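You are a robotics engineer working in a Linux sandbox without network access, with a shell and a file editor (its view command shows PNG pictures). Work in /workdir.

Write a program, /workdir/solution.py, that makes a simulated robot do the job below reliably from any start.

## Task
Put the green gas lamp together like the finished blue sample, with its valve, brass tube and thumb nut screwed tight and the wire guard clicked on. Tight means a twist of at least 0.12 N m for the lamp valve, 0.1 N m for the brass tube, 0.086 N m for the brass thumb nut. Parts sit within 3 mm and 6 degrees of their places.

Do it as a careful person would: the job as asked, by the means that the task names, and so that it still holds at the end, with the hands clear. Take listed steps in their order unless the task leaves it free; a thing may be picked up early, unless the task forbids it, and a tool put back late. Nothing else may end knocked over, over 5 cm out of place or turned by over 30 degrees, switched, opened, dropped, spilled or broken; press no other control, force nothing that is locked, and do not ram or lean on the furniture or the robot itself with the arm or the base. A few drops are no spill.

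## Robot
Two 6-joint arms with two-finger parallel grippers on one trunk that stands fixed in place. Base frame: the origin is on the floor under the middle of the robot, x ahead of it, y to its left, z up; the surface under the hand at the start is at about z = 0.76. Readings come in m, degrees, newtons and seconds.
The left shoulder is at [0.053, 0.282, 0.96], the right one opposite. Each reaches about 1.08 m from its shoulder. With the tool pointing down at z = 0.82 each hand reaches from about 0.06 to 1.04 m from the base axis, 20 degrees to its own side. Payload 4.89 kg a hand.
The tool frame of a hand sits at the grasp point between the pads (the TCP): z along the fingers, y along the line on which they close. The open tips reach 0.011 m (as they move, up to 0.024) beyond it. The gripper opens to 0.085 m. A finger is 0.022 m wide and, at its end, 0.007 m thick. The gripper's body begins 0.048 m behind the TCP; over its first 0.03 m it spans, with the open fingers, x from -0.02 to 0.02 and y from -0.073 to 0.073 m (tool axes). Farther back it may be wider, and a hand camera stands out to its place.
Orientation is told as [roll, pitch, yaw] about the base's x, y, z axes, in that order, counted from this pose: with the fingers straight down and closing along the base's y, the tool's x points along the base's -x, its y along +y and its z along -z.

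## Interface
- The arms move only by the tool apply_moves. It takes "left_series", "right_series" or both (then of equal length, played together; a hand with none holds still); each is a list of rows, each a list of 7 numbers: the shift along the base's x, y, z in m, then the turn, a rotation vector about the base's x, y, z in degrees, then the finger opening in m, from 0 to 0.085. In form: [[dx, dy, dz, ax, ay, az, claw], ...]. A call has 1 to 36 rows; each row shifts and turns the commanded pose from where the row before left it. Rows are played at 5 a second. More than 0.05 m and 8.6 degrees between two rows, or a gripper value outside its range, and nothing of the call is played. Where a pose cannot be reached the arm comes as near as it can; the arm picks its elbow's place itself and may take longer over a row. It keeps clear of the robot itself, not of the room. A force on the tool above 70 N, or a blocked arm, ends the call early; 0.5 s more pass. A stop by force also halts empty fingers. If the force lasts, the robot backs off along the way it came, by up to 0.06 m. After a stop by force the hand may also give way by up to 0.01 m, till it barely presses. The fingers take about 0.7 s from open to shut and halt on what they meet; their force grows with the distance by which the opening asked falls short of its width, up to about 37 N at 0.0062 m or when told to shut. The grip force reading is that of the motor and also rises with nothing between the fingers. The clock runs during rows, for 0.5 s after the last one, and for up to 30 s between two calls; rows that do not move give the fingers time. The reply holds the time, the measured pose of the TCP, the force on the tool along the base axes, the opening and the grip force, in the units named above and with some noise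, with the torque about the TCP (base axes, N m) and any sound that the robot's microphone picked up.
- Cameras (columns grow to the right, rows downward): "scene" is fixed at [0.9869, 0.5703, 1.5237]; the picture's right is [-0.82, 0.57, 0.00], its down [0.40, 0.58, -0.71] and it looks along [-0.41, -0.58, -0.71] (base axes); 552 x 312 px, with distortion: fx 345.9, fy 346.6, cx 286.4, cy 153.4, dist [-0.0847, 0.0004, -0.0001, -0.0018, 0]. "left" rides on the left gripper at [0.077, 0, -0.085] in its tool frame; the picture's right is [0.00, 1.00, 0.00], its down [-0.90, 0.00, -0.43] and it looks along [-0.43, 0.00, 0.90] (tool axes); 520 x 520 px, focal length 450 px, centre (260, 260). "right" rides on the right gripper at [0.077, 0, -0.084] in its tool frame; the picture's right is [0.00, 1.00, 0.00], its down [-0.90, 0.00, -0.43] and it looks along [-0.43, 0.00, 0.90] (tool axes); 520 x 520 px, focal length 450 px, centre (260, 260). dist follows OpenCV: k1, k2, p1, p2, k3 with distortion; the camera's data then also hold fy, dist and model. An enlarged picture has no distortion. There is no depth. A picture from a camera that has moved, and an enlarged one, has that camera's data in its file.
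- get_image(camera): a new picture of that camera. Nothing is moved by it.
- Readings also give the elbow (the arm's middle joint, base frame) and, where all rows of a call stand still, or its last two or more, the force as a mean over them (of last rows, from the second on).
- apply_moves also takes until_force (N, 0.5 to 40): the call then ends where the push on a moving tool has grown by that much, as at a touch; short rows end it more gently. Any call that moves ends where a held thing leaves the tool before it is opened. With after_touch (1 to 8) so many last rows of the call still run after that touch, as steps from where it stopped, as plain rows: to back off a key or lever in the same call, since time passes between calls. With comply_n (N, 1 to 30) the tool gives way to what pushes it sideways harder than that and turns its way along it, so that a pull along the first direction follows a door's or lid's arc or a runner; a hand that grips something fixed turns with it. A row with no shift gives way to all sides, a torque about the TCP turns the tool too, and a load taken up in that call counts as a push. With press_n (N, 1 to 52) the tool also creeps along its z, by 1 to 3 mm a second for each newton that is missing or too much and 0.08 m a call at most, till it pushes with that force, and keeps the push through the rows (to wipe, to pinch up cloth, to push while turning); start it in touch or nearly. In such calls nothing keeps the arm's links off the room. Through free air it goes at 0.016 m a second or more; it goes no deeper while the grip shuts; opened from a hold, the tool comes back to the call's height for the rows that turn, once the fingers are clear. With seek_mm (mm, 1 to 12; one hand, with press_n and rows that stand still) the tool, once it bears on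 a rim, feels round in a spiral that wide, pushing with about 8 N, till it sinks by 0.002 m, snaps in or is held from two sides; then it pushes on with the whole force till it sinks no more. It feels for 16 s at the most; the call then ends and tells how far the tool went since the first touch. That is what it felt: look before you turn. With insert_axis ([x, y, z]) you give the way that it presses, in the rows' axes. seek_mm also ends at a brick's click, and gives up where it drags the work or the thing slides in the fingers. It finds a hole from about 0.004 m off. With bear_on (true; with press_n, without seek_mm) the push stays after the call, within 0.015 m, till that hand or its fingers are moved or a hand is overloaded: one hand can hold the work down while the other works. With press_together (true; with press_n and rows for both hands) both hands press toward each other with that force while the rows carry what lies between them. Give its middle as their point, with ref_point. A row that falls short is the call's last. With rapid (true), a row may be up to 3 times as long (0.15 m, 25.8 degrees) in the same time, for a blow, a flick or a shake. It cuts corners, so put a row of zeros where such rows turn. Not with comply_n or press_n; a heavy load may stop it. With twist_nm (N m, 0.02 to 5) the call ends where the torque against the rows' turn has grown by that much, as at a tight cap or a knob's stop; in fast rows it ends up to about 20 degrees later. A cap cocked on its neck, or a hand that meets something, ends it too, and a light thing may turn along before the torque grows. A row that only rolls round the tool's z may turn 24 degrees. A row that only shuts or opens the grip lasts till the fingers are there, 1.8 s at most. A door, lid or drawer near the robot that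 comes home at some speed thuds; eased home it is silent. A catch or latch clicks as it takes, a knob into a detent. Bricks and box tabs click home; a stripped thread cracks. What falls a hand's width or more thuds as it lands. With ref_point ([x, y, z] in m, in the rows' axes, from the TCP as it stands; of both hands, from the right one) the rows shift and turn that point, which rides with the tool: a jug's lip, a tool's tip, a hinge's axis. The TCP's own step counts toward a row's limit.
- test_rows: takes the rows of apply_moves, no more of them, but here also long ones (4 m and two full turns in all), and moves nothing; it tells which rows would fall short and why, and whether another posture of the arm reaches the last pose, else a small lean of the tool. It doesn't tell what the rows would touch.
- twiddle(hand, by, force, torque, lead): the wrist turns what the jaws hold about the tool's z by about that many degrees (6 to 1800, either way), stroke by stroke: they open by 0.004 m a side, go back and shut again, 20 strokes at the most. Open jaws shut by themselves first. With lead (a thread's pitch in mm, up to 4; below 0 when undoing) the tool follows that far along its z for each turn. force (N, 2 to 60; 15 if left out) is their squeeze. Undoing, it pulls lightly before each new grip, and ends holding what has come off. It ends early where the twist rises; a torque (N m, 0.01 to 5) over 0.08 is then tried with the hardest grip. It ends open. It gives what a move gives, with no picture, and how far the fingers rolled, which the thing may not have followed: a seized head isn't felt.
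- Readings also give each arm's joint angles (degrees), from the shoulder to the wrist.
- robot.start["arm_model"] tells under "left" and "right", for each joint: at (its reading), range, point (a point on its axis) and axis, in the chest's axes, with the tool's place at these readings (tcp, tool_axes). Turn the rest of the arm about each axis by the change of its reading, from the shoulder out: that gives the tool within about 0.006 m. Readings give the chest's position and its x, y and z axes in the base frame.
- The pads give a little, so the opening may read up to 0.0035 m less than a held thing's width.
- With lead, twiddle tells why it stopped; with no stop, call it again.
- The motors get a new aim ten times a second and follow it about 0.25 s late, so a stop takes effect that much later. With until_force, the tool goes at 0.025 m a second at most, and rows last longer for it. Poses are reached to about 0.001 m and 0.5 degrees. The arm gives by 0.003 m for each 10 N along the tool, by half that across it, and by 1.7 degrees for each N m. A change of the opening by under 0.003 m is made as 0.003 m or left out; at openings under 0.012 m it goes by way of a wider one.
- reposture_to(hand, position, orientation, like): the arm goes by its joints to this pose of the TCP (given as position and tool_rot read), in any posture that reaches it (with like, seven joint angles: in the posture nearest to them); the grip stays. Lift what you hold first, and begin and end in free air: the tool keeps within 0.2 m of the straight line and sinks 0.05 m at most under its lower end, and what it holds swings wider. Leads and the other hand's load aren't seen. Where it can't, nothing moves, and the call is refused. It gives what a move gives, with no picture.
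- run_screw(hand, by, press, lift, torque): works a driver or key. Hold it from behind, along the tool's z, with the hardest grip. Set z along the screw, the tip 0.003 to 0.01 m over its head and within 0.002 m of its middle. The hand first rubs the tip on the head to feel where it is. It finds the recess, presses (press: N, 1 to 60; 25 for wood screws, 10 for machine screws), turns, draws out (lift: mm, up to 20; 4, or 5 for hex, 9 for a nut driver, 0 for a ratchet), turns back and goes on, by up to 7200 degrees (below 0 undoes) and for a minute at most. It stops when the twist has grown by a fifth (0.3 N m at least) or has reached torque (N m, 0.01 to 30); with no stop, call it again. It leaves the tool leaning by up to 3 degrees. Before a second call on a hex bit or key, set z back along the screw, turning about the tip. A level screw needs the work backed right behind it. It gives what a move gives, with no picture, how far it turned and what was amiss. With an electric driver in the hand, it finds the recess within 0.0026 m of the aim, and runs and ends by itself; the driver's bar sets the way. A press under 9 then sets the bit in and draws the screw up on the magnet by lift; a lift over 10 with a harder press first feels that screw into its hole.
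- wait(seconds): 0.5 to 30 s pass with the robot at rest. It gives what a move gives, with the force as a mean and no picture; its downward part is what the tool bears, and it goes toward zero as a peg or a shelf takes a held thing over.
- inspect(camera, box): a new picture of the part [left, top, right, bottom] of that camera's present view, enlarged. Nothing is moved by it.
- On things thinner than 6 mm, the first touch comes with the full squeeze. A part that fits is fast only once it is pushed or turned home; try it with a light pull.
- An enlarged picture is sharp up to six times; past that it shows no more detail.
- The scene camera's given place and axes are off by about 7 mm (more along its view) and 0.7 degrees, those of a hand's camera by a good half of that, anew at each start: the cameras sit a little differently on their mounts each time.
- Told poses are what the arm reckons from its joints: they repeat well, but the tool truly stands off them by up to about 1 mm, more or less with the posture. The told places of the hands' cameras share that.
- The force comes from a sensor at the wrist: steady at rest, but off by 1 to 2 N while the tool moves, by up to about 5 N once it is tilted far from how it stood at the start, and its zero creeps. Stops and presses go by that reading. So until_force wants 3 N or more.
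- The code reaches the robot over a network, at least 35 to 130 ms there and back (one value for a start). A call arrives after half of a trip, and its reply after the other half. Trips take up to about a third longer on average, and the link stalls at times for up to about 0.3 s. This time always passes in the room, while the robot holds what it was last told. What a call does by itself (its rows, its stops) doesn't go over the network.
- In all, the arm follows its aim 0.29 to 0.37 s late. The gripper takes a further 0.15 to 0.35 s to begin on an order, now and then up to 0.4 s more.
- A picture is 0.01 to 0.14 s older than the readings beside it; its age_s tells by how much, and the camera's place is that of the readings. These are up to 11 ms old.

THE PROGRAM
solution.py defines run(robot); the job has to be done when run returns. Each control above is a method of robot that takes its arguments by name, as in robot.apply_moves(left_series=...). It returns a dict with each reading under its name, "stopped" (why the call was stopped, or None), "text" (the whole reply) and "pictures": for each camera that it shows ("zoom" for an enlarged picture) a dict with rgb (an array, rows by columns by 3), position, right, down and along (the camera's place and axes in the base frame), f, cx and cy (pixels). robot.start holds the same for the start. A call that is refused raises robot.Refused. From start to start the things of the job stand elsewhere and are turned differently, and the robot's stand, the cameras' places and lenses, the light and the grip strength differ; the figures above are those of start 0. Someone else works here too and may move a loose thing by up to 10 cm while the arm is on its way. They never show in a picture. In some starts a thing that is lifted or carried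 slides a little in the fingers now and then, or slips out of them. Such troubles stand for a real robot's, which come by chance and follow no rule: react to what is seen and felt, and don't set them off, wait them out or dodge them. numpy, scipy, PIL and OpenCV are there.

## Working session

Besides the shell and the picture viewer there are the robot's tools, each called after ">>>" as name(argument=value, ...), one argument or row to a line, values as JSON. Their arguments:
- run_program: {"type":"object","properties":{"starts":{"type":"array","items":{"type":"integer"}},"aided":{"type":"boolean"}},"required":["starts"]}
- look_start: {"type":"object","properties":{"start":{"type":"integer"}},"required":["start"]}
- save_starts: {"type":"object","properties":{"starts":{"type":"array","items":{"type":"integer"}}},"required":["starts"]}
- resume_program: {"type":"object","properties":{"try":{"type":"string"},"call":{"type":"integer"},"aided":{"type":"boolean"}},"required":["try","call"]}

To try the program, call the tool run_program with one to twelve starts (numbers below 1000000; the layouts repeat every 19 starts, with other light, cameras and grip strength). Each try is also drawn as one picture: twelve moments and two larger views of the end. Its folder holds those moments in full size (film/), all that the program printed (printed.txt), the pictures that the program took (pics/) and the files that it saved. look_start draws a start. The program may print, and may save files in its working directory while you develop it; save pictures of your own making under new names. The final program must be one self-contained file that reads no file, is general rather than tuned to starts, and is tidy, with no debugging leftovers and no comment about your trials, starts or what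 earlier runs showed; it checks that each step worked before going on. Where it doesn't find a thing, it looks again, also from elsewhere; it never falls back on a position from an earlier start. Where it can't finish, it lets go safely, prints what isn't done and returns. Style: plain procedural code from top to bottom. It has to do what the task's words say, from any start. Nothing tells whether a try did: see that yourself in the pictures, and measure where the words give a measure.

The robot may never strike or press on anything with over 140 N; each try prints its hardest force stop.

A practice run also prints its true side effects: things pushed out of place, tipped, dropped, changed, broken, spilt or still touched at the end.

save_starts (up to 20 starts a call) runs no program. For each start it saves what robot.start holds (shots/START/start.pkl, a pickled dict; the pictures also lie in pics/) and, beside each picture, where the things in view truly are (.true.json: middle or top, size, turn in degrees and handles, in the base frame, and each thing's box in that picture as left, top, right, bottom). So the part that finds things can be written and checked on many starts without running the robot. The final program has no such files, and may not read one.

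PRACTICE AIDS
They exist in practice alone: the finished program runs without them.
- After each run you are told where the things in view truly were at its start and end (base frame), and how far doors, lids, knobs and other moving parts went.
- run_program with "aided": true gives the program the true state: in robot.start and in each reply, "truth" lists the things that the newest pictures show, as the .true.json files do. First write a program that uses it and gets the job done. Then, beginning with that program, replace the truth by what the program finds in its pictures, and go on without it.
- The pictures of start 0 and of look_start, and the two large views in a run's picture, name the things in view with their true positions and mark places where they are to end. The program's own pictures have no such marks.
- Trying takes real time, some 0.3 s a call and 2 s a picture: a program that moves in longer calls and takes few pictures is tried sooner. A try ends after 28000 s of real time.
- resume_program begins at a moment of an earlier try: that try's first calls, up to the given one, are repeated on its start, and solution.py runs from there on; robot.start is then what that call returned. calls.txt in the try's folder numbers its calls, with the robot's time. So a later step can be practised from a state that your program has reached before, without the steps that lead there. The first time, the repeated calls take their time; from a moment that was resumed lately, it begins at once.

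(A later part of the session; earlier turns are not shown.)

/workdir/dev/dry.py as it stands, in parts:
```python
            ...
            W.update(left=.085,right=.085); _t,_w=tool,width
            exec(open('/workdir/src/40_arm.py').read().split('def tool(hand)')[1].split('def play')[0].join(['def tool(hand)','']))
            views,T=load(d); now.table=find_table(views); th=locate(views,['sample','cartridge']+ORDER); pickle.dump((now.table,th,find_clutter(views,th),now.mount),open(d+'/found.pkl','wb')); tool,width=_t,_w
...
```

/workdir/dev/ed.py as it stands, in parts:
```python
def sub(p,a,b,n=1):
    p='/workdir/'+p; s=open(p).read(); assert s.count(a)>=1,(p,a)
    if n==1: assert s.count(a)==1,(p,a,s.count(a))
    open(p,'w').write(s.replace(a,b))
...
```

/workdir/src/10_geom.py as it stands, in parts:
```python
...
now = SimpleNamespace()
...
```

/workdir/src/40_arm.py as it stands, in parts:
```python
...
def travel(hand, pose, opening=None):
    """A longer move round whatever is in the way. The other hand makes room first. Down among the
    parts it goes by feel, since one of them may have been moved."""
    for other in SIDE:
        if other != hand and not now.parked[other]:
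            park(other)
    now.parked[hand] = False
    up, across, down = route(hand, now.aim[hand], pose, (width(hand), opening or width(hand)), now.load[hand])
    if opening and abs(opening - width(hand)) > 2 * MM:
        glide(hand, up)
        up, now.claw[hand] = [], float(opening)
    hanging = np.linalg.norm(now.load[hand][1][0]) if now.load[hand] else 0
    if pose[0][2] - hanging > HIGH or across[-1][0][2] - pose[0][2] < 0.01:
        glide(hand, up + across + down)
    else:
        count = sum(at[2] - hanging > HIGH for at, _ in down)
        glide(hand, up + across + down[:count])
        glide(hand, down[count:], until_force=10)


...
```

```bash
cd /workdir && cat src/60_handle* src/70_survey*
```

```text
# ---------------------------------------------------------------- ways to take hold of a part
# A grasp is (width, the part's pose in the tool frame).

# Standing: width, and height of the finger tips over the part's foot (mm).
TOP_GRIPS = dict(cartridge=(10.4, 97.3), valve=(32, 10), holder=(56.3, 5), tube=(17, 12.5), burner=(22, 2.5),
                 mantle=(20.7, 5), glass=(50, 44), guard=(17.8, 86), hood=(22, 11.5), nut=(21.7, 2.5))
# Lying: width, the pads' least distance from the foot, their depth under the axis (mm), and the
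# range of the hand's slant toward the part's top (degrees).
SIDE_GRIPS = dict(valve=[(45.5, 3, 13, -40, 55)], tube=[(17, 3, 6, -40, 55)], burner=[(22, 2, 6, -40, 30)],
                  mantle=[(20.7, 3, 7, -40, 55)], glass=[(50, 15, 15, -40, 40)], nut=[(21.7, 2, 8.5, -40, 30)],
                  guard=[(17.8, 86, 16, 20, 55), (64, 2, 16, -40, 30)])
# Lying, by the two ends: length and the pads' depth under the axis (mm).
END_GRIPS = dict(valve=(43, 13), tube=(35, 6), burner=(21, 8.5), mantle=(33, 7), nut=(13, 8.5))
# Upside down: the part's height, its width and the height at which it is that wide (mm).
UPSET = dict(holder=(15, 64.9, 13.5), hood=(21, 75.9, 19.7), nut=(13, 21.7, 10))
FRAIL = ("mantle", "glass")
TOPPLE = 60  # the lean with which a part that is upside down is taken to turn it over
PAD = 0.011  # half a pad's width
SPARE = 0.014  # by how much the fingers open wider than the part


def top_grasps(name, pose, leans=(0,)):
    size, height = np.array(TOP_GRIPS[name]) * MM
    yaws = np.arange(-180, 180, 15)
    if name == "valve":
        yaws = np.degrees(np.arctan2(pose[1][1, 0], pose[1][0, 0])) + np.array([0, 15, -15, 180, 165, 195])
    for lean in leans:
        for yaw in yaws:
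            axes = tool_axes(yaw, lean)
            tip = pose[0] + UP * height
            if lean:
                lower = axes[:, 0] * -np.sign(axes[2, 0])
                tip = tip + unit(lower * [1, 1, 0]) * min(0.3 * size, 0.006) - lower * PAD
            yield size, compose(invert((tip - axes[:, 2] * tip_length(size), axes)), pose)


def side_grasps(name, pose, slants):
    along = pose[1][:, 2]
    across = unit(cross(UP, along))
    over = cross(along, across)
    aside = across * np.sign(across @ pose[1][:, 0]) * 0.0068 if name == "valve" else 0
    for slant in slants:
        sine, cosine = np.sin(np.radians(slant)), np.cos(np.radians(slant))
        z = -along * sine - over * cosine
        for size, start, depth, least, most in SIDE_GRIPS.get(name, []):
            tip = pose[0] + aside + along * (start * MM + PAD * cosine) + over * (PAD * abs(sine) - depth * MM)
            for y in (across, -across) if least <= slant <= most else ():
                at = tip - z * tip_length(size * MM), np.stack([cross(y, z), y, z], 1)
                yield size * MM, compose(invert(at), pose)


def pinch(pose, point, axes, size, depth):
    """The grasp that has point well inside the pads, whose lowest corner is depth under it."""
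    lower = axes[:, 0] * -np.sign(axes[2, 0].round(3))
    margin = depth / (-axes[2, 2] - lower[2])
    tip = point + axes[:, 2] * margin + lower * (min(margin, PAD) - PAD)
    return size, compose(invert((tip - axes[:, 2] * tip_length(size), axes)), pose)


def end_grasps(name, pose):
    size, depth = np.array(END_GRIPS[name]) * MM
    yaw = np.degrees(np.arctan2(pose[1][1, 2], pose[1][0, 2]))
    return [pinch(pose, pose[0] + pose[1][:, 2] * size / 2, tool_axes(yaw + side, lean), size, depth)
            for side in (-90, 90) for lean in (-45, -30, -15, 0, 15, 30, 45, 55)]


def upset_grasps(name, pose, leans):
    _, size, height = np.array(UPSET[name]) * MM
    return [pinch(pose, np.append(pose[0][:2], TABLE + height), tool_axes(yaw, lean), size, height - 0.003)
            for yaw in range(-180, 180, 15) for lean in leans]


def any_grasps(name, pose):
    if is_upset(pose):
        return upset_grasps(name, pose, (0, 20, 40, TOPPLE))
    if is_lying(pose):
        return list(side_grasps(name, pose, (-40, -20, 0, 20, 30, 40, 50))) + (end_grasps(name, pose) if name in END_GRIPS else [])
    return top_grasps(name, pose, (0, 10, 20, 30))


def tool_for(pose, held):
    """Where the tool is when the part that it holds is at pose."""
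    return compose(pose, invert(held))


def backed(pose, by):
    return shifted(pose, -pose[1][:, 2] * by)


def strain(hand, pose):
    """A small cost (as m of room) for postures near the joints' ends."""
    joints = joints_for(hand, pose)
    spare = np.minimum(joints - LIMITS[:, 0], LIMITS[:, 1] - joints)
    return 0.004 * np.exp(-spare / 20).sum() + 2e-5 * abs(joints[5])


def sight(hand, pose, point, around):
    """The least room (m) between the posts and the camera's line of sight to a point."""
    eye = compose(pose, now.mount[hand])[0]
    return distances(point + np.linspace(0.15, 1, 10)[:, None] * (eye - point), around).min()


def ease_of(hand, grasp, pose, around):
    """How easily a hand comes to a part at pose or leaves it there, as m of room; None if it can't."""
    at, room = tool_for(pose, grasp[1]), 0.02
    for other in (at, backed(at, 0.07), shifted(at, UP * 0.04)):
        room = min(room, clearance(hand, other, grasp[0] + SPARE, around))
        if room < 0.005:
            return None
    seen = sight(hand, shifted(backed(at, 0.06), -at[1][:, 0] * 0.04), at[0] + at[1][:, 2] * 0.015, around)
    return (room - strain(hand, at) - 0.3 * max(0.02 - seen, 0) - 0.006 * np.hypot(*at[1][:2, 2])
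            + now.chance.uniform(0, 0.003 * min(now.setbacks, 3)))


def ranked(grasps, pose, around):
    """(ease, hand, grasp) for all that have room, the best first."""
    found = [(ease_of(hand, grasp, pose, around), hand, grasp) for grasp in grasps for hand in SIDE]
    return sorted((entry for entry in found if entry[0] is not None), key=lambda entry: -entry[0])


# ---------------------------------------------------------------- looking closely

KEYED = ("valve", "guard")  # parts that show how they are turned about their own axis
ROUND = dict(cartridge="nipple", valve="neck", guard="boss")  # pieces that look the same however the part is turned


def level_frame(pose):
    """Axes along and across a lying part, and up."""
    along = unit(pose[1][:, 2] * [1, 1, 0]) if is_lying(pose) else EX
    return np.stack([along, cross(UP, along), UP], 1)


def slack_of(name, pose):
    """How a part that rests on the table can be off, in its level frame."""
    keyed = 8 * (name in KEYED)
    return (3, 3, 0.3, keyed, 0.5, 5) if is_lying(pose) else (3, 3, 0.3, 0, 0, keyed)


def turned_about(name, pose, axis, degrees):
    """The pose turned about the part's middle."""
    axes = turn(axis, degrees) @ pose[1]
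    return middle_of(name, pose) - axes[:, 2] * MIDDLE[name], axes


def fit_resting(view, name, pose, radius):
    """The pose of a part that is within radius of pose, at its height and turned a little, and how well it matches."""
    yaws = range(-15, 16, 3) if is_lying(pose) else range(-30, 31, 6) if name in KEYED else [0]
    starts = slides(view, name, [turned_about(name, pose, UP, yaw) for yaw in yaws], radius)
    found, match = best_of(refine([view], name, start, slack_of(name, start), level_frame(start)) for start, _ in starts[:4])
    return shifted(found, UP * (middle_of(name, pose) - middle_of(name, found))[2]), match


def measure(hand, name, pose, radius=0.01):
    """The exact pose of a part that is near pose, from an enlarged picture."""
    if name == "cartridge":
        return measure(hand, "nipple", pose, radius)
    view = close_view(hand, name, pose, radius)
    found, match = fit_resting(view, name, pose, radius)
    if is_lying(pose) and name in ("valve", "tube", "burner", "mantle", "nut"):
        reverse, rival = fit_resting(view, name, turned_about(name, found, found[1][:, 0], 180), radius)
        if rival > match + 0.04:
            found, match = reverse, rival
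    if match < (0.35 if name in now.built else 0.5):
        raise Setback(f"the {name} doesn't show where it was")
    return found


def shows_at(hand, name, pose):
    """Whether a picture shows the part at pose, to 3 mm."""
    mark = ROUND.get(name, name) if not is_lying(pose) else name
    view, middle = close_view(hand, mark, pose), middle_of(mark, pose)
    starts = [pose] + [start for start, _ in slides(view, mark, [pose], 0.003, unit(middle - view["at"]))]
    found, match = best_of(refine([view], mark, start, (1, 1, 2, 2, 2, 0)) for start in starts)
    return match > 0.4 and np.linalg.norm(middle_of(mark, found) - middle) < 0.003


def look_pose(hand, pose, opening, load=None):
    """The pose shifted so that the camera looks more nearly along the fingers at what is under them."""
    around = posts()
    for by in (0.055, 0.04, 0.02):
        aside = shifted(pose, -pose[1][:, 0] * by)
        if min(clearance(hand, between(pose, aside, share), opening, around, load) for share in (0.5, 1)) > 0.006:
            return aside
    return pose


def holds(hand):
    return width(hand) > now.claw[hand] + 0.0015


def check_hold(hand):
    """Measures how the part sits in the fingers, where it may have slid down; tells whether it shows there."""
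    name, held = now.load[hand]
    if not holds(hand):
        raise Setback(f"the {name} has left the fingers")
    expected = compose(tool(hand), held)
    view = close_view(hand, name, shifted(expected, -UP * 0.004), 0.01)
    ray, frame = unit(middle_of(name, expected) - view["at"]), view["tool"][1]
    spin = (0.7, 1.5, 6 * (name in KEYED)) if abs(held[1][2, 2]) > 0.98 else (3, 3, 3)
    start, _ = slides(view, name, [expected], 0.003, ray)[0]
    pose, match = refine([view], name, start, (1.5, 1, 0.3, *spin), frame, prior=expected)
    lower = [shifted(expected, -UP * drop * MM) for drop in (1.5, 3, 5, 7, 9, 12, 15, 18, 21, 24, 28)]
    fits = [refine([view], name, start, (1.5, 1, 3, 2, 6, max(spin[2], 1)), frame, (2, 1.5, 1, 1, 0.6, 0.4, 0.3, 0.3), prior)
            for start, prior in slides(view, name, lower, 0.005, ray)[:4]]
    pose, match = best_of(fits + [(pose, match + 0.05)])
    if match > 0.45:
        now.load[hand] = name, compose(invert(view["tool"]), pose)
    return match > 0.45


# ---------------------------------------------------------------- picking up and setting down

def come_to(hand, name, at, back):
    """Brings the open fingers round a part, along the tool's axis."""
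    glide(hand, line(now.aim[hand], backed(at, back), 0.02) + line(backed(at, back), backed(at, min(back, 0.04)), 0.01))
    if feel(hand, at, 5, 0.004) and np.linalg.norm(tool(hand)[0] - at[0]) > 2.5 * MM:
        raise Setback(f"the fingers met something on their way to the {name}")


def grip(hand, name, size):
    set_claw(hand, size - 0.005 if name in FRAIL else 0)
    if not -0.0035 < width(hand) - size < 0.002:
        raise Setback(f"the fingers shut to {width(hand) / MM:.0f} mm on the {name}")


def pick(hand, name, grasp):
    """Looks closely and takes the part; tells False, with the hand empty, if the grasp doesn't suit how it really lies."""
    size, held = grasp
    back, planned = 0.07 if name in ("glass", "guard") else 0.06, now.things[name]
    travel(hand, look_pose(hand, backed(tool_for(planned, held), back), size + SPARE), size + SPARE)
    pose = now.things[name] = measure(hand, name, planned)
    at = tool_for(pose, held)
    if pose[1][:, 2] @ planned[1][:, 2] < 0.9 or min(clearance(hand, backed(at, by), size + SPARE, posts(name)) for by in (0, back)) < 0.002:
        return False
    come_to(hand, name, at, back)
    if not shows_at(hand, name, pose):
        raise Setback(f"the {name} isn't between the fingers")
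    grip(hand, name, size)
    place, axes = compose(invert(tool(hand)), pose)
    now.load[hand], now.taken = (name, (np.array([place[0], held[0][1], place[2]]), axes)), now.things.pop(name)
    move(hand, shifted(now.aim[hand], UP * (0.009 if name == "cartridge" else 0.03)), 0.006)
    return True


def let_go(hand, back=0.06):
    now.load[hand] = None
    set_claw(hand, width(hand) + SPARE)
    move(hand, backed(now.aim[hand], back), 0.012)


def set_down(hand, pose):
    name = now.load[hand][0]

    def tool_at(height):
        return shifted(tool_for(pose, now.load[hand][1]), UP * height)

    if name == "cartridge":
        move(hand, tool_at(0.009), 0.008)
    else:
        travel(hand, tool_at(0.035))
        if check_hold(hand):
            glide(hand, line(now.aim[hand], tool_at(0.012), 0.006), until_force=10)
    if not feel(hand, tool_at(-0.012), 4, 0.0012):
        raise Setback(f"the {name} didn't touch the table")
    if name != "cartridge" and tool(hand)[0][2] > tool_at(0.008)[0][2] and check_hold(hand) and tool(hand)[0][2] > tool_at(0.008)[0][2]:
        now.clutter.append((*pose[0][:2], 0.05, TABLE + 0.01))
        raise Setback(f"the {name} met something on its way to the table")
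    now.things[name] = pose
    let_go(hand)
    if name == "cartridge":
        now.things[name] = measure(hand, name, pose)
    elif not shows_at(hand, name, pose):
        raise Setback(f"the {name} hasn't stayed where it was put")


# ---------------------------------------------------------------- the survey and the cameras' calibration

def survey():
    """Looks over the table from above with both hands, and from more places while something is missing."""
    wanted = ["sample", "cartridge"] + [name for name in ORDER if name not in now.built]
    views = []
    for attempt in range(3):
        for hand in sorted(SIDE, key=lambda hand: now.parked[hand]):
            for x, y in ((0.66, 0.11), (0.66, 0.33)):
                dx, dy, yaw = now.chance.uniform(-1, 1, 3) * [0.05, 0.08, 25] * (attempt + now.setbacks > 1 or attempt > 0)
                travel(hand, (np.array([x + dx, SIDE[hand] * y + dy, 1.15]), tool_axes(yaw, 6)), 0.085)
                views.append(wide_view(hand))
                views[-1]["hues"] = hues_of(views[-1])
        now.table = find_table(views)
        things = locate(views, wanted)
        if all(name in things for name in wanted[1:]):
            break
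    now.things, now.clutter = things, find_clutter(views, things)
    pose_of("cartridge")


def pose_of(name):
    if name not in now.things:
        raise Setback(f"the {name} isn't found")
    return now.things[name]


def touch_table(hand):
    """Finds the table's height in this arm's own reckoning."""
    grid, around = cells(0.02).reshape(-1, 3), posts()
    grid = grid[[inset(at) > 0.04 for at in grid]]
    merits = np.minimum(distances(grid, around), 0.06) - 0.1 * np.hypot(grid[:, 0] - 0.72, grid[:, 1] - 0.1 * SIDE[hand])
    poses = ((at + UP * tip_length(0.02), tool_axes(yaw)) for at in grid[np.argsort(-merits)] for yaw in (0, 45, -45))
    pose = next((pose for pose in poses if all(clearance(hand, backed(pose, by), 0.02, around) > 0.02 for by in (0, 0.04))), None)
    if pose is None:
        raise Setback("no free place on the table")
    travel(hand, backed(pose, 0.04), 0.02)
    if not feel(hand, backed(pose, -0.02), 3.5, 0.002):
        raise Setback("the fingers didn't touch the table")
    if tool(hand)[0][2] - pose[0][2] > 0.008:
        raise Setback("the fingers met something on their way to the table")
    move(hand, backed(now.aim[hand], 0.004))
    feel(hand, backed(now.aim[hand], -0.008), 3.5, 0.0005)
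    now.rise[hand] += tool(hand)[0][2] - pose[0][2]
    now.aim[hand] = tool(hand)
    move(hand, backed(pose, 0.05))


# From where a hand looks at a part to calibrate its camera: offset (m) and yaw.
LOOKS = [(0, 0, 0.19, 0), (0, 0, 0.07, 0), (0, 0, 0.07, 80), (0, 0, 0.19, 80), (0, 0.06, 0.13, 0), (-0.045, 0, 0.11, 0),
         (0.06, 0, 0.11, 0), (0, -0.06, 0.13, 0), (0, 0, 0.19, -80), (0, 0, 0.07, -80)]


def looks_at(hand, name):
    at, around = middle_of(name, now.things[name]), posts(name)
    poses = [(now.things[name][0] + offset, tool_axes(yaw)) for *offset, yaw in LOOKS]
    return [pose for pose in poses if clearance(hand, pose, 0.085, around) > 0.018 and sight(hand, pose, at, around) > 0.012]


def sighting(view, name, pose, radius):
    """The part's middle in the camera's own axes, with its distance taken from its size; None if it doesn't match."""
    ray = unit(middle_of(name, pose) - view["at"])
    start, _ = slides(view, name, [shifted(pose, ray * depth) for depth in np.linspace(-0.6, 0.6, 7) * radius], radius, ray)[0]
    found, match = refine([view], name, start, (3, 3, 6, 0, 0, 0), view["axes"], (1.5, 1.5, 1, 1, 0.6, 0.4, 0.3, 0.3))
    return (middle_of(name, found) - view["at"]) @ view["axes"] if match > 0.5 else None


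def calibrate(hand):
    """Finds how the camera sits on the hand, from pictures of one standing part from many sides."""
    standing = [name for name in ("holder", "hood", "burner", "nut") if name in now.things and tilt_of(now.things[name]) < 20]
    if not standing:
        raise Setback("no part stands where the cameras can be calibrated on it")
    touch_table(hand)
    name = max(standing, key=lambda name: len(looks_at(hand, name)) + now.chance.uniform(0, 3 * now.setbacks))
    first, height, sights = now.mount[hand], middle_of(name, now.things[name])[2], []

    def mount_for(guess):
        return compose(first, (guess[:3], Rotation.from_rotvec(guess[3:6]).as_matrix()))

    def errors(guess):
        found = [guess[:3] / 0.04, guess[3:6] / 0.07]
        for at, seen in sights:
            eye, axes = compose(at, mount_for(guess))
            local = (np.append(guess[6:], height) - eye) @ axes
            found.append(np.append(local[:2] - seen[:2] * local[2] / seen[2], 0.04 * (local[2] - seen[2])) / MM)
        return np.concatenate(found)

    guess = np.r_[np.zeros(6), now.things[name][0][:2]]
    for pose in looks_at(hand, name):
        travel(hand, pose, 0.085)
        radius = 0.016 if len(sights) < 4 else 0.008
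        view = close_view(hand, name, now.things[name], radius)
        seen = sighting(view, name, now.things[name], radius)
        if seen is not None:
            sights.append((view["tool"], seen))
            guess = least_squares(errors, guess, x_scale=MM, loss="soft_l1", f_scale=0.3).x
            now.mount[hand], now.things[name] = mount_for(guess), (np.append(guess[6:], TABLE), np.eye(3))
    if len(sights) < 6 or np.abs(errors(guess)[6:]).mean() > 0.3:
        now.mount[hand] = first
        raise Setback(f"the {hand} camera's pictures of the {name} don't agree")
    now.calibrated[hand] = True
```

```bash
cd /workdir && cat src/75_plan* src/80_mount*
```

```text
# ---------------------------------------------------------------- arranging the parts on the table

STAND = 0.095  # the radius that the cartridge's feet take up


def loose_parts():
    return [name for name in ORDER if name in now.things and name not in now.built]


def lamp_before(name):
    """Posts for the lamp at the work spot, as it will be when this part's turn comes."""
    parts = ["cartridge"] + ORDER[:ORDER.index(name)]
    return [post for part in parts for post in posts_of(part, (now.spot + UP * SEAT[part], now.things["cartridge"][1]))]


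def lane_to(spot):
    """Posts for the room that the cartridge needs on its way to spot."""
    start, axes = now.things["cartridge"]
    low = np.array([post for post in posts_of("cartridge", (start, axes)) if post[3] < TABLE + 0.03])
    steps = np.linspace(0, spot - start, int(gap(spot, start) / 0.012) + 1)[1:]
    return np.vstack([low + [*step[:2], 0, 0] for step in steps] + [(*spot[:2], STAND, TABLE)])


def room_beside(found, lane):
    """The least level distance between two sets of posts."""
    found = np.array(found)
    return (distances(np.c_[found[:, :2], np.zeros(len(found))], lane) - found[:, 2]).min()


def in_the_way(spot):
    lane = lane_to(spot)
    return [name for name in loose_parts() if room_beside(posts_of(name, now.things[name]), lane) < 0.005]


def choose_spot():
    """Where to build the lamp: both hands reach down on it there, and little has to be cleared away."""
    start, fixed = now.things["cartridge"][0], posts("cartridge", *ORDER)
    fixed, best = fixed[(fixed[:, 3] > TABLE + 0.015) | (fixed[:, 0] > 2)], None
    for spot in [start] + [at for at in cells(0.01).reshape(-1, 3) if inset(at) > 0.07 and abs(at[1]) < 0.2 and at[0] < 0.85]:
        if min(joints_for(hand, (spot + UP * 0.35, tool_axes(0)))[2] for hand in SIDE) < LIMITS[2, 0] + 2:
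            continue
        cost = 0.5 * len(in_the_way(spot)) + 60 * max(0.135 - distances(spot[None] + UP * 0.05, fixed)[0], 0)
        if spot is not start:
            cost += 1 + 3 * gap(spot, start) + 20 * max(0.1 - inset(spot), 0) + 300 * max(0.008 - room_beside(fixed, lane_to(spot)), 0)
        if best is None or cost < best[0]:
            best = cost, spot
    if best is None:
        raise Setback("no place to build the lamp")
    return best[1]


def free_spots(name, near):
    """(cost, place) for some places where the part can be put down, well apart from one another."""
    size = max(r for r, _ in STEPS[name]) * MM + 0.012 * (name == "valve")
    grid = cells(0.015).reshape(-1, 3)
    grid = grid[[inset(at) > size + 0.02 and abs(at[1]) < 0.5 and min(gap(at, shoulder(hand)) for hand in SIDE) < 0.87 for at in grid]]
    room = distances(grid, np.vstack([posts(name), lane_to(now.spot)])) - size
    costs = 0.3 * np.maximum(0.06 - room, 0) + 0.02 * np.hypot(*(grid - near).T[:2]) + 0.1 * np.maximum(0.07 - np.array([inset(at) for at in grid]), 0)
    chosen = []
    for index in np.argsort(costs):
        if room[index] > 0.012 and len(chosen) < 16 and all(gap(grid[index], at) > 0.05 for _, at in chosen):
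            chosen.append((costs[index], grid[index]))
    return chosen


def is_handy(name, pose):
    """Whether the part can be taken on from there: straight down if it stands, to be stood up if it lies."""
    grasps = side_grasps(name, pose, (30, 40)) if is_lying(pose) else top_grasps(name, pose)
    around = np.vstack([posts(name, "cartridge"), lamp_before(name)])
    return any((ease_of(hand, grasp, pose, around) or 0) > 0.004 for grasp in grasps for hand in SIDE)


def best_move(name, pose, options):
    """(hand, grasp, new pose) that leaves the part standing, or else lying a better way; None if there is none."""
    around = posts(name)
    barred = np.vstack([around, lane_to(now.spot)])
    for height, axes in [(0, np.eye(3))] + ([(pose[0][2] - TABLE, pose[1])] if is_lying(pose) else []):
        plans = []
        usable = [option for option in options if (axes @ option[2][1][1].T)[2, 2] < -0.2][:12]
        for cost, spot in free_spots(name, middle_of(name, pose)):
            for yaw in range(0, 360, 30):
                turned = turn(UP, yaw) @ axes
                target = spot + UP * height - turned[:, 2] * [1, 1, 0] * MIDDLE[name], turned
                if room_beside(posts_of(name, target), barred) < 0.008:
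                    continue
                for ease, hand, grasp in usable:
                    there = ease_of(hand, grasp, target, around)
                    if there is not None:
                        plans.append((min(ease, there) + 0.3 * (ease + there) - cost, hand, grasp, target))
        refused = []
        for _, hand, grasp, target in sorted(plans, key=lambda plan: -plan[0]):
            if len(refused) < 40 and not any(target is other for other in refused):
                if is_handy(name, target):
                    return hand, grasp, target
                refused.append(target)
    return None


def relocate(name):
    """Moves a part to a handy place or, where it is hemmed in, one of its neighbours."""
    middle = middle_of(name, now.things[name])
    for part in sorted(loose_parts(), key=lambda part: gap(middle_of(part, now.things[part]), middle))[:4]:
        pose = now.things[part]
        plan = best_move(part, pose, ranked(any_grasps(part, pose), pose, posts(part)))
        if plan:
            if pick(plan[0], part, plan[1]):
                set_down(plan[0], plan[2])
            return
    raise Setback(f"no way to move the {name}")


def bring_cartridge():
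    now.spot = choose_spot()
    for _ in range(10):
        if in_the_way(now.spot):
            relocate(in_the_way(now.spot)[0])
    if in_the_way(now.spot):
        raise Setback("the cartridge's way doesn't get clear")
    pose, around = now.things["cartridge"], posts("cartridge")
    if gap(pose[0], now.spot) == 0:
        return
    target = now.spot, pose[1]
    for _, hand, grasp in ranked(any_grasps("cartridge", pose), pose, around):
        if all(ease_of(hand, grasp, between(pose, target, share), around) for share in (0.25, 0.5, 0.75, 1)):
            if not pick(hand, "cartridge", grasp):
                continue
            set_down(hand, target)
            now.spot = now.things["cartridge"][0]
            return
    raise Setback("no way to carry the cartridge")


def make_room(name):
    """Moves a part away while that is easy, if the growing lamp would come to bar the way to it."""
    for _ in range(4):
        pose, around = pose_of(name), np.vstack([posts("cartridge", *ORDER), lamp_before(name)])
        if any((ease_of(hand, grasp, pose, around) or 0) > 0.003 for grasp in any_grasps(name, pose) for hand in SIDE):
            return
        relocate(name)


def fetch(name):
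    """Gets the part upright into a hand that points straight down; gives that hand."""
    for _ in range(8):
        pose = pose_of(name)
        options = ranked(top_grasps(name, pose), pose, posts(name)) if tilt_of(pose) < 20 else []
        if not options:
            relocate(name)
        elif pick(options[0][1], name, options[0][2]):
            return options[0][1]
    raise Setback(f"the {name} doesn't come to stand where a hand can take it")


# ---------------------------------------------------------------- mounting

# What a part is aimed at, how far over its seat it clears the lamp, and how far over it it first touches (mm).
FITS = dict(valve=("nipple", 7, 4.5), holder=("neck", 9, 0), tube=("neck", 6, 4), burner=("tube", 9, 0),
            mantle=("burner", 10.5, 0), glass=("holder", 70, 0), guard=("holder", 78, 1.6), hood=("boss", 26, 0),
            nut=("stud", 6, 4.8))
# Threads: the lead (mm), the most turn that they take (degrees), the twist asked for and the twist to turn to (N m).
THREADS = dict(valve=(1.65, 1500, 0.12, 0.18), tube=(1.45, 1500, 0.1, 0.14), nut=(0.94, 2400, 0.086, 0.14))
FIRST_TURN, LAST_TURN = 90, 60  # degrees that are kept for starting a thread and for tightening it
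OVER_KNOB = 0.027  # finger tips this high over the valve's foot pass over its knob


def seat_of(name, proud=0.0):
    return now.things["cartridge"][0] + UP * (SEAT[name] + proud), now.things["cartridge"][1]


def aim_at(hand, mark, pose):
    """Measures where the lamp's axis is, by a round piece of it that is near pose."""
    by = (measure(hand, mark, pose, 0.008)[0] - pose[0]) * [1, 1, 0]
    now.things.update({name: shifted(now.things[name], by) for name in now.built})


def best_yaw(hand, poses_for, *without):
    """The tool's axes at which all of poses_for(axes) have the most room beside the lamp."""
    around, options = posts(*now.built, *without), []
    for yaw in range(-180, 180, 10):
        poses = poses_for(tool_axes(yaw))
        rolls = [joints_for(hand, pose)[5] for pose in poses]
        room = min(clearance(hand, pose, width(hand) + SPARE, around) for pose in poses)
        if room > 0.004 and np.ptp(rolls) < 180:
            options.append((min(room, 0.03) - max(strain(hand, pose) for pose in poses) + now.chance.uniform(0, 0.003 * now.setbacks), yaw))
    if not options:
        raise Setback(f"the {hand} hand has no room over the lamp")
    return tool_axes(max(options)[1])


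def screwed(pose, degrees, axis=None):
    """The pose turned clockwise, seen from above, on the spot or about the vertical through the point axis."""
    spin = turn(UP, -degrees)
    return pose[0] if axis is None else axis + spin @ (pose[0] - axis), spin @ pose[1]


def press(hand, force, poses=None, **seek):
    stopped = play(hand, poses or [now.aim[hand]] * 8, press_n=force, **seek)
    now.aim[hand] = tool(hand) if seek else (np.append(now.aim[hand][0][:2], tool(hand)[0][2]), now.aim[hand][1])
    if stopped and not seek:
        raise Setback(f"the {hand} hand was stopped: {stopped}")


def leave_on_lamp(hand, name):
    """Lets go of a part and makes sure by a picture that it sits on the lamp."""
    now.things[name] = seat_of(name, now.proud)
    let_go(hand, 0.05)
    if not shows_at(hand, name, now.things[name]):
        raise Setback(f"the {name} doesn't show in its place on the lamp")


def put_on(name):
    """Sets the part on the lamp; a screw part is given its first turn."""
    hand = fetch(name)
    mark, clear, touch = FITS[name][0], FITS[name][1] * MM, FITS[name][2] * MM
    now.offered, now.proud, now.sounds = name, touch, []

    def tool_at(axes, height, aside=0.0):
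        return seat_of(name)[0] + UP * height - axes @ (now.load[hand][1][0] + EX * aside), axes

    def poses_for(axes):
        turned = turn(UP, -FIRST_TURN * (name in THREADS)) @ axes
        return [tool_at(axes, clear + 0.015, 0.055), tool_at(axes, clear + 0.015), tool_at(axes, 0), tool_at(turned, 0)]

    def height_over_seat():
        return tool(hand)[0][2] - tool_at(axes, 0)[0][2]

    axes = best_yaw(hand, poses_for)
    look = poses_for(axes)[0]
    while -1 < clearance(hand, look, width(hand), posts(), now.load[hand]) < 0.002 and look[0][2] < 1.15:
        look = shifted(look, UP * 0.004)
    travel(hand, look)
    aim_at(hand, mark, seat_of(mark))
    if not check_hold(hand) or tilt_of(now.load[hand][1]) < 177:
        raise Setback(f"the {name} sits askew in the fingers")
    beside, over = poses_for(axes)[:2]
    glide(hand, line(now.aim[hand], beside, 0.02) + line(beside, over, 0.02) + [over] + line(over, tool_at(axes, clear + 0.005), 0.01))
    touched = feel(hand, tool_at(axes, touch - 0.008), 4, 0.0015)
    most = touch + (1.3 if name in THREADS else 3) * MM
    if height_over_seat() > most:
        check_hold(hand)
    if touched and most < height_over_seat() < clear + 0.002:
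        press(hand, 6, seek_mm=2)
        press(hand, 1)
    if not (touched and holds(hand)) or height_over_seat() > most:
        raise Setback(f"the {name} stopped {height_over_seat() / MM:.1f} mm over its seat")
    if name in THREADS:
        start, axis = now.aim[hand], compose(now.aim[hand], now.load[hand][1])[0]
        press(hand, 5, [screwed(start, angle, axis) for angle in np.linspace(0, FIRST_TURN, 13)[1:]])
        press(hand, 1, [now.aim[hand]] * 4)
    leave_on_lamp(hand, name)
    now.built.append(name)


def go_over_lamp(name, tips):
    """Brings a hand to look at a part on the lamp. Gives the hand, and the tool's place over the
    part's foot and its axes when the finger tips are that far over the foot."""
    size = TOP_GRIPS[name][0] * MM
    hand, over = min(SIDE, key=lambda hand: now.parked[hand]), UP * (tips + tip_length(size))
    now.things[name] = seat_of(name, now.proud)

    def poses_for(axes):
        at = now.things[name][0] + over, axes
        return [shifted(backed(at, 0.05), -axes[:, 0] * 0.055), backed(at, 0.05), at, screwed(at, 50), screwed(at, -50)]

    axes = best_yaw(hand, poses_for, name)
    travel(hand, poses_for(axes)[0], size + SPARE)
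    return hand, over, axes


def is_on_lamp(name):
    """Looks whether a part that was brought to the lamp has stayed in its place there."""
    elsewhere = now.things.get(name)
    try:
        hand, _, _ = go_over_lamp(name, TOP_GRIPS[name][1] * MM)
        found = measure(hand, ROUND.get(name, name), now.things[name], 0.008)
        if shows_at(hand, name, found):
            return True
    except Setback:
        pass
    del now.things[name]
    if elsewhere is not None:
        now.things[name] = elsewhere
    return False


def reach_round(name, tips):
    """Brings open fingers round a part on the lamp, with the tool on the lamp's axis; gives the hand."""
    hand, over, axes = go_over_lamp(name, tips)
    aim_at(hand, ROUND.get(name, name), now.things[name])
    come_to(hand, name, (now.things[name][0] + over, axes), 0.05)
    return hand


def free_turn(hand, way):
    """How many degrees the tool can turn from where it is: clockwise if way is 1, else the other way."""
    around, roll = posts(*now.built), joints_for(hand, now.aim[hand])[5]
    for degrees in range(10, 360, 10):
        pose = screwed(now.aim[hand], way * degrees)
        if abs(joints_for(hand, pose)[5] - roll) > degrees + 5 or clearance(hand, pose, width(hand), around) < 0.004:
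            return degrees - 10


def tighten(name):
    """Screws a part down in strokes, slowly near its seat, since a stop at speed turns back and loosens
    the threads below; then on in small steps till the wrist holds the twist."""
    lead, most, asked, aimed = THREADS[name]
    size, tips = TOP_GRIPS[name][0] * MM, OVER_KNOB if name == "valve" else TOP_GRIPS[name][1] * MM
    hand = reach_round(name, tips)
    back, ahead = free_turn(hand, -1), free_turn(hand, 1)
    axes, stroke = screwed(now.aim[hand], -back)[1], back + ahead - LAST_TURN

    def tool_at(degrees, sunk=0.0):
        return screwed((seat_of(name, max(now.proud - sunk, 0))[0] + UP * (tips + tip_length(size)), axes), degrees)

    for _ in range(int(most / stroke) + 1):
        play(hand, [screwed(now.aim[hand], -angle) for angle in np.linspace(0, back, int(back / 22) + 2)[1:]])
        move(hand, tool_at(0))
        rest = now.reading[hand + "_torque"][2]
        grip(hand, name, size)
        angles = [2]
        while angles[-1] < stroke:
            far_from_seat = now.proud > lead * MM * (angles[-1] + 110) / 360
            angles.append(min(angles[-1] + (7.5 if far_from_seat else 2.5), stroke))
        seated = play(hand, [tool_at(angle, lead * MM * angle / 360) for angle in angles], twist_nm=0.06)
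        back = turn_between(tool(hand)[1], axes)[2] % 360 if seated else stroke
        now.proud = max(now.proud - lead * MM * back / 360, 0)
        if seated:
            break
        set_claw(hand, size + SPARE)
    else:
        raise Setback(f"the {name} turns on without getting tight")
    twist = 0
    for _ in range(LAST_TURN // 5 - 1):
        press(hand, 5, [screwed(now.aim[hand], 5)] * 5)
        twist = max(twist, now.reading[hand + "_torque"][2] - rest)
        if twist > aimed:
            break
    press(hand, 1, [now.aim[hand]] * 4)
    now.proud = 0.0
    leave_on_lamp(hand, name)
    if twist < asked + 0.015:
        raise Setback(f"the {name} only came to a twist of {twist:.2f} N m")


def has_clicked():
    return any("snap" in sound or "click" in sound for sound in now.sounds)


def click_on():
    """Presses the guard down harder and harder till it clicks; if no click is heard, a light pull tells."""
    hand = reach_round("guard", TOP_GRIPS["guard"][1] * MM)
    grip(hand, "guard", TOP_GRIPS["guard"][0] * MM)
    for force in (12, 22, 32, 42, 52):
        if not has_clicked():
            press(hand, force)
    press(hand, 1)
    fast = has_clicked() or feel(hand, shifted(now.aim[hand], UP * 0.006), 3, 0.0004)
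    press(hand, 1, [now.aim[hand]] * 4)
    if not fast:
        raise Setback("the guard didn't click")
    now.proud = 0.0
    leave_on_lamp(hand, "guard")


def mount(name):
    if gap(now.things["cartridge"][0], now.spot) > 0.015 and len(now.built) == 1:
        bring_cartridge()
    if name not in now.built and name == now.offered and is_on_lamp(name):
        now.built.append(name)
    if name not in now.built:
        put_on(name)
    if name in THREADS:
        tighten(name)
    if name == "guard":
        click_on()
```

```bash
cd /workdir && cat src/90_run*; echo ------; cat dev/build.py dev/dbg.py dev/lib.py dev/cover.py dev/lg.py dev/ed.py; ls dev exp runs
```

```text
# ---------------------------------------------------------------- the job

TRIES = 6


def retreat(hand):
    """Draws the hand back from whatever it is at; it lets go first unless it carries something."""
    now.aim[hand] = tool(hand)
    if now.load[hand] and not holds(hand):
        now.load[hand] = None
    if not now.load[hand] and holds(hand):
        set_claw(hand, width(hand) + SPARE)
    if now.load[hand] and now.load[hand][0] == "cartridge":
        feel(hand, shifted(now.aim[hand], -UP * 0.02), 4, 0.0012)
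        now.things["cartridge"] = compose(tool(hand), now.load[hand][1])
        let_go(hand)
    way = UP if now.load[hand] else -now.aim[hand][1][:, 2]
    pose, around = now.aim[hand], posts()
    for _ in range(14):
        higher = shifted(pose, way * 0.01)
        if clearance(hand, pose, width(hand), around, now.load[hand]) > 0.01 and pose[0][2] > TABLE + 0.06:
            break
        pose = higher if joints_for(hand, higher)[2] > 5 else pose
    move(hand, pose, 0.006)


def empty_hands():
    """Brings the hands into the clear, and what they carry down onto the table."""
    for hand in SIDE:
        if now.parked[hand]:
            continue
        retreat(hand)
        if now.load[hand]:
            name, held = now.load[hand]
            plan = best_move(name, now.taken, [(0.02, hand, (width(hand), held))])
            set_down(hand, plan[2] if plan else now.taken)


def persist(step, *arguments):
    """Does a step; after a setback it empties the hands, looks over the table anew and tries again."""
    for now.setbacks in range(TRIES):
        try:
            if now.setbacks:
                empty_hands()
            if now.setbacks and step is not survey:
                survey()
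            return step(*arguments)
        except Setback as setback:
            print(f"Setback: {setback}.")
    raise Setback("too many setbacks")


def begin(robot):
    now.robot, now.reading, now.chance, now.setbacks = robot, robot.start, np.random.default_rng(0), 0
    now.things, now.clutter, now.built, now.table, now.spot = {}, [], ["cartridge"], (0.3, 1.2, -0.8, 0.8), None
    now.offered, now.proud, now.sounds = None, 0.0, []
    now.rise, now.load = dict.fromkeys(SIDE, 0.0), dict.fromkeys(SIDE)
    now.parked, now.calibrated = dict.fromkeys(SIDE, False), dict.fromkeys(SIDE, False)
    now.aim, now.claw, now.mount = {hand: tool(hand) for hand in SIDE}, dict.fromkeys(SIDE, 0.085), {}
    for hand in SIDE:
        picture = robot.start["pictures"][hand]
        axes = Rotation.from_matrix(np.stack([picture["right"], picture["down"], picture["along"]], 1)).as_matrix()
        now.mount[hand] = compose(invert(tool(hand)), (np.array(picture["position"]), axes))


def run(robot):
    begin(robot)
    to_do = list(ORDER)
    try:
        persist(survey)
        for hand in sorted(SIDE, key=lambda hand: now.parked[hand]):
            persist(calibrate, hand)
        persist(survey)
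        persist(bring_cartridge)
        for name in ORDER:
            persist(make_room, name)
        for name in ORDER:
            persist(mount, name)
            to_do.remove(name)
    except Setback as setback:
        print(f"Giving up: {setback}.")
    try:
        empty_hands()
        for hand in SIDE:
            if not now.parked[hand]:
                park(hand)
    except Setback as setback:
        print(f"The hands aren't put away: {setback}.")
    print("Not done: " + ", ".join(to_do) + "." if to_do else "The lamp is put together.")
------
"""build.py plain | dbg [stop=K] | resume RUNDIR K [stop=K]"""
import sys,glob,pickle,base64,py_compile,os
os.chdir('/workdir'); s=''.join(open(f).read() for f in sorted(glob.glob('src/*.py'))); a=sys.argv[1:]
if a[0]!='plain':
    s+=open('dev/dbg.py').read()
    if a[0]=='resume':
        st,calls=pickle.load(open('%s/state%02d.pkl'%(a[1],int(a[2])),'rb'))
        s+='DBG.skip=%s; DBG.calls=%d; DBG.state=%r\n'%(a[2],calls,base64.b64encode(pickle.dumps(st)).decode()); print('resume at call',calls)
    for x in a:
        if x.startswith('stop='): s+='DBG.%s\n'%x
        if x.startswith('extra='): s+=open(x[6:]).read()
open('solution.py','w').write(s); py_compile.compile('solution.py',doraise=True); print(len(s.split('\n')),'lines')
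import symtable,builtins
_t=symtable.symtable(s,'s','exec'); _g={x.get_name() for x in _t.get_symbols() if x.is_assigned() or x.is_imported() or x.is_namespace()}; _used=set()
def walk(t):
    for x in t.get_symbols():
        if x.is_global() and x.is_referenced():
            _used.add(x.get_name())
            if x.get_name() not in _g and not hasattr(builtins,x.get_name()): print('UNDEFINED',x.get_name(),'in',t.get_name())
    for c in t.get_children(): walk(c)
walk(_t)
if a[0]=='plain': print('unused',_g-_used-{'run'})


# ---- DEBUG
import pickle, base64, time as _time, traceback
np.set_printoptions(precision=4,suppress=True,linewidth=200)
DBG=SimpleNamespace(calls=0,shot=0,step=0,truth={},f=None,skip=0,stop=None,state=None,t0=_time.time())
NAMES={'green gas cartridge':'cartridge','glass holder':'holder','clay burner':'burner','gas mantle':'mantle','lamp glass':'glass','green lamp hood':'hood','lamp valve':'valve','brass tube':'tube','wire guard':'guard','brass thumb nut':'nut','finished blue gas lamp':'sample'}
def log(*a):
    if DBG.f is None: DBG.f=open('log.txt','w')
    print('[%3d %6.1f]'%(DBG.calls,now.reading['t']),*a,file=DBG.f,flush=True)
class Proxy:
    def __init__(s,r): s.r=r; s.start=r.start; s.Refused=r.Refused
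    def __getattr__(s,k):
        def f(**a):
            DBG.calls+=1; r=getattr(s.r,k)(**a)
            for t in r.get('truth') or []: DBG.truth[NAMES.get(t['name'],t['name'])]=t
            if k in('apply_moves','twiddle'):
                ex=[l for l in r['text'].split('\n') if l and not l.startswith(('left','right','chest','t:'))]
                h=a.get('hand') or ('left' if 'left_series' in a else 'right')
                if ex or 'press_n' in a or 'twist_nm' in a: log('    ',k,h[0],{q:v for q,v in a.items() if 'series' not in q and q!='hand'},r[h+'_position'],'yaw',r[h+'_tool_rot'][2],'F',r[h+'_ft_force'],'T',r[h+'_torque'],'w',r[h+'_grip_width'],' / '.join(ex).replace('the force on the tool changed by as much as was asked','TOUCH')[:(60 if 'as was asked' in r['text'] and 'heard' not in r['text'] else 400)])
            if k=='wait': log('     wait',r['left_torque'][2],r['right_torque'][2])
            return r
        return f
def overlay(view,name,pose):
    DBG.shot+=1
    img=view['rgb'][:,:,::-1].copy()
    for p in edges_in(view,name,pose)[1]: cv2.circle(img,tuple(np.round(p*4).astype(int)),4,(0,255,255),-1,cv2.LINE_AA,2)
    for k in ('fingers','screened'):
        cs,_=cv2.findContours(view[k].astype(np.uint8),cv2.RETR_LIST,cv2.CHAIN_APPROX_SIMPLE); cv2.drawContours(img,cs,-1,(255,0,255),1)
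    cv2.imwrite('o%03d_%s.jpg'%(DBG.shot,name),img)
_refine=refine; DBG.fits=[]
def refine(views,name,pose,*a,**k):
    p,m=_refine(views,name,pose,*a,**k)
    if 'hues' not in views[0]: DBG.fits.append((views[0],name,p,m))
    return p,m
def _looks(fn):
    g=globals()[fn]
    def w(h,name,pose,*a):
        DBG.fits=[]; r='-'; t0=_time.process_time()
        try: r=g(h,name,pose,*a); return r
        finally:
            if DBG.fits:
                q,DBG.fits=DBG.fits,[]; v,n,p,m=max(q,key=lambda e:e[3]); overlay(v,n,p); t=DBG.truth.get(n)
                log('   o%03d %s %s'%(DBG.shot,fn,n),r if fn=='shows_at' else '',p[0],'d',((middle_of(n,p)-middle_of(n,pose))*1000).round(1),turn_between(pose[1],p[1]).round(0),'m',' '.join('%.2f'%e[3] for e in q)[:40],'cpu %.1f'%(_time.process_time()-t0),('true %s tilt %s'%(t['centre'],t['tilt'])) if t else '')
    globals()[fn]=w
for _f in ('measure','shows_at','sighting'): _looks(_f)
def _trace(fn,fmt,after=None):
    g=globals()[fn]
    def w(*a,**k):
        if fmt: log(' ',fn,fmt(*a,**k))
        r=g(*a,**k)
        if after: log(' ',fn,'->',after(r,*a,**k))
        return r
    w.__name__=fn; globals()[fn]=w
_pp=lambda p:'%s tilt %.0f head %.0f'%(p[0].round(3),tilt_of(p),np.degrees(np.arctan2(p[1][1,2 if is_lying(p) else 0],p[1][0,2 if is_lying(p) else 0])))
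_trace('pick',lambda h,n,g:'%s %s %s lean %.0f'%(h,n,_pp(now.things[n]),180-tilt_of(tool_for(now.things[n],g[1]))),lambda r,h,n,g:'%s w %.1f'%(r,width(h)*1000))
_trace('set_down',lambda h,p:_pp(p))
_ch=check_hold
def check_hold(h):
    a=now.load[h][1]; DBG.fits=[]
    try: r=_ch(h)
    finally: q,DBG.fits=DBG.fits,[]
    b=now.load[h][1]; v,n,p,m=next((e for e in q if np.allclose(compose(tool(h),b)[0],e[2][0])),max(q,key=lambda e:e[3])); overlay(v,n,p); t=DBG.truth.get(n)
    log('  o%03d check_hold'%DBG.shot,n,r,'m',np.round([e[3] for e in q],2),'moved',((b[0]-a[0])*1000).round(1),'rot',turn_between(a[1],b[1]).round(1),'held',(b[0]*1000).round(1),'fit',p[0],('true %s tilt %s'%(t['centre'],t['tilt'])) if t else ''); return r
_trace('choose_spot',None,lambda r:'%s from %s blocking %s'%(r,now.things['cartridge'][0],in_the_way(r)))
_trace('touch_table',None,lambda r,h:'%s rise %.2f'%(h,now.rise[h]*1000))
_trace('calibrate',None,lambda r,h:'%s %s %s'%(h,(now.mount[h][0]*1000).round(2),Rotation.from_matrix(now.mount[h][1]).as_rotvec(degrees=True).round(2)))
_yaws=lambda *a:' '.join('%s %s'%(n,DBG.truth[n]['yaw']) for n in now.built if n in DBG.truth)
_trace('is_on_lamp',None,lambda r,n:r); _trace('tighten',lambda n:n+' '+_yaws(),_yaws); _trace('put_on',lambda n:n); _trace('empty_hands',lambda:'')
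_feel=feel
def feel(hand,pose,force,step=0.002):
    r=_feel(hand,pose,force,step); log('    feel',r,'left',((tool(hand)[0]-pose[0])*1000).round(2)); return r
_locate=locate
def locate(views,wanted):
    th=_locate(views,wanted); DBG.ns=getattr(DBG,'ns',0)+1
    for i,v in enumerate(views): cv2.imwrite('s%d_%d.jpg'%(DBG.ns,i),v['rgb'][:,:,::-1])
    pickle.dump(([{k:v[k] for k in ('at','axes','f','centre','rgb','tool','opening')}|dict(fingers=v['fingers']>0) for v in views],wanted,list(now.built),dict(DBG.truth)),open('survey%d.pkl'%DBG.ns,'wb'))
    log('  table',np.array(now.table),' | '.join('%s %s%s'%(n,(middle_of(n,p)[:2]*1000).round().astype(int),' L'*int(is_lying(p))+(' err %.0f'%(gap(middle_of(n,p),DBG.truth[n]['centre'])*1000) if n in DBG.truth and n in ORDER else '')) for n,p in th.items()))
    return th
_lsq=least_squares
def least_squares(f,x,**k):
    r=_lsq(f,x,**k); DBG.res=r.fun[6:].reshape(-1,3)/[1,1,.04]; DBG.x=r.x; return r
_trace('calibrate',None,lambda r,h:'shift %s rot %s res %s depth %s'%((DBG.x[:3]*1000).round(1),np.degrees(DBG.x[3:6]).round(2),np.abs(DBG.res[:,:2]).mean(0).round(2),DBG.res[:,2].round(1)))
_persist=persist
def persist(step,*a):
    DBG.step+=1
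    if DBG.step<DBG.skip: return
    if DBG.step==DBG.skip:
        now.__dict__.update(pickle.loads(base64.b64decode(DBG.state)))
    pickle.dump(({k:v for k,v in now.__dict__.items() if k not in('robot','reading')},DBG.calls),open('state%02d.pkl'%DBG.step,'wb'))
    if DBG.stop and DBG.step>=DBG.stop: raise Setback('debug stop')
    log('STEP',DBG.step,step.__name__,a,'real %.0f'%(_time.time()-DBG.t0)); return _persist(step,*a)
_print=print
def print(*a,**k):
    _print(*a,**k)
    if 'file' not in k:
        log('PRINT',*a); pickle.dump(({k:v for k,v in now.__dict__.items() if k not in('robot','reading')},DBG.calls),open('state%d.pkl'%(1000+DBG.calls),'wb'))
_run=run
def run(robot):
    try: _run(Proxy(robot))
    finally: log('END real %.0f'%(_time.time()-DBG.t0))
_begin=begin
def begin(robot):
    if not DBG.skip: return _begin(robot)
    now.robot=robot; now.__dict__.update(pickle.loads(base64.b64decode(DBG.state))); now.reading=robot.r.wait(seconds=0.5)
import glob,pickle,sys
exec(''.join(open(f).read() for f in sorted(glob.glob('/workdir/src/*.py'))))
np.set_printoptions(precision=4,suppress=True,linewidth=200)
def load(run,k):
    now.__dict__.update(pickle.load(open('/workdir/runs/%s/state%02d.pkl'%(run,k),'rb'))[0])
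"""cover.py RUN K name [n] : random rests near the lamp; can the planner get the part standing & handy?"""
exec(open('/workdir/dev/lib.py').read())
import time
run,k,name=sys.argv[1],int(sys.argv[2]),sys.argv[3]; n=int(sys.argv[4]) if len(sys.argv)>4 else 40
mode=sys.argv[5] if len(sys.argv)>5 else 'lying'
rng=np.random.default_rng(1); load(run,k); base=dict(now.things); lamp=base['cartridge'][0]; ok=0; t0=time.time(); bad=[]; moves=[]
ways=[w for w in rests(name) if (is_lying(w) if mode=='lying' else tilt_of(w)>160 if mode=='inv' else tilt_of(w)<20)]
done=0
while done<n:
    now.things=dict(base); w=ways[rng.integers(len(ways))]; a=rng.uniform(0,360); r=rng.uniform(.07,.2)
    R=turn(UP,rng.uniform(0,360)); pose=(R@w[0]+(lamp+heading(a)*r)*[1,1,0],R@w[1])
    if room_beside(posts_of(name,pose),posts(name))<0.001 or inset(middle_of(name,pose))<0.015: continue
    done+=1; now.things[name]=pose; good=False
    for i in range(5):
        p=now.things[name]
        if tilt_of(p)<20 and ranked(top_grasps(name,p),p,posts(name)): good=True; break
        plan=plan_move(name) if 'plan_move' in globals() else best_move(name,p,ranked(any_grasps(name,p),p,posts(name)))
        if not plan: break
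        t=plan[2]
        if 20<tilt_of(t)<80: t=(middle_of(name,t)*[1,1,0]+UP*TABLE,np.eye(3))
        now.things[name]=t
    ok+=good; moves.append(i)
    if not good: bad.append((round(r*1000),round(a),round(np.degrees(np.arctan2(pose[1][1,2],pose[1][0,2]))-a)%360,round(room_beside(posts_of(name,pose),np.array([q for o in base if o!=name for q in posts_of(o,base[o])]))*1000),i,len(ranked(any_grasps(name,p),p,posts(name)))))
print(name,mode,ok,'/',n,'moves',np.bincount(moves),'%.1fs each'%((time.time()-t0)/n)); print(' (r,angle,rel heading,gap,i,grasps)',sorted(bad))
"""lg.py RUNDIR [from-call [to-call]] : compact log"""
import sys,re
d=sys.argv[1]; a=int(sys.argv[2]) if len(sys.argv)>2 else 0; b=int(sys.argv[3]) if len(sys.argv)>3 else 1e9
tw=[]
for l in open(d+'/log.txt'):
    m=re.match(r'\[ *(\d+) +([\d.]+)\] +(.*)',l.rstrip())
    if not m or not a<=int(m[1])<=b: continue
    t=re.sub(r'; the commanded.*','',m[3]); t=re.sub(r'\s+',' ',t).replace('[ ','[').replace(' ]',']').replace('apply_moves','mv').replace("'",'')
    if 'press_n: 5}' in t and 'heard' not in t: tw.append(re.search(r'T \[.*, (.*?)\]',t)[1]); continue
    if tw: print('      twists',' '.join(tw)); tw=[]
    if 'TOUCH' in t: t=re.sub(r' T \[.*?\]| stopped in.*','',t)
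    print(m[1],t[:330 if 'twiddle' in t else 210])
def sub(p,a,b,n=1):
    p='/workdir/'+p; s=open(p).read(); assert s.count(a)>=1,(p,a)
    if n==1: assert s.count(a)==1,(p,a,s.count(a))
    open(p,'w').write(s.replace(a,b))
def cut(p,a,b,new):
    p='/workdir/'+p; s=open(p).read(); i=s.index(a); j=s.index(b,i) if b else len(s); open(p,'w').write(s[:i]+new+s[j:])
dev:
base.py
build.py
cal1.py
cal2.py
cal5.pkl
col.py
cover.py
dbg.py
dims.py
dry.py
ed.py
exp_head.py
few.py
find_test.py
kin_test.py
lg.py
lib.py
mk.sh
mont.py
sv.py
vis.py

exp:
a.py
b.py
c.py

runs:
002_start5
003_start5
004_start5
005_start5
006_start5
007_start20
007_start21
007_start25
007_start27
007_start28
007_start31
007_start33
007_start37
008_start5
009_start5
010_start5
011_start5
012_start5
013_start5
014_start5
015_start5
016_start5
017_start5
018_start5
019_start5
020_start5
021_start5
022_start5
023_start21
024_start21
024_start22
024_start23
025_start21
025_start22
025_start23
025_start24
026_start21
027_start21
027_start24
027_start26
027_start29
027_start30
027_start32
027_start34
027_start35
028_start32
029_start32
030_start32
031_start32
032_start32
033_start32
```

```bash
cd /workdir && PYTHONPATH=dev python3 - <<'E'
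from ed import *
sub('src/40_arm.py',"up, now.claw[hand] = [], float(opening)","up, now.claw[hand] = [], min(float(opening), 0.085)")
E
python3 dev/build.py dbg && rm -rf /tmp/src_034 && cp -r src /tmp/src_034
```

```text
1805 lines
```

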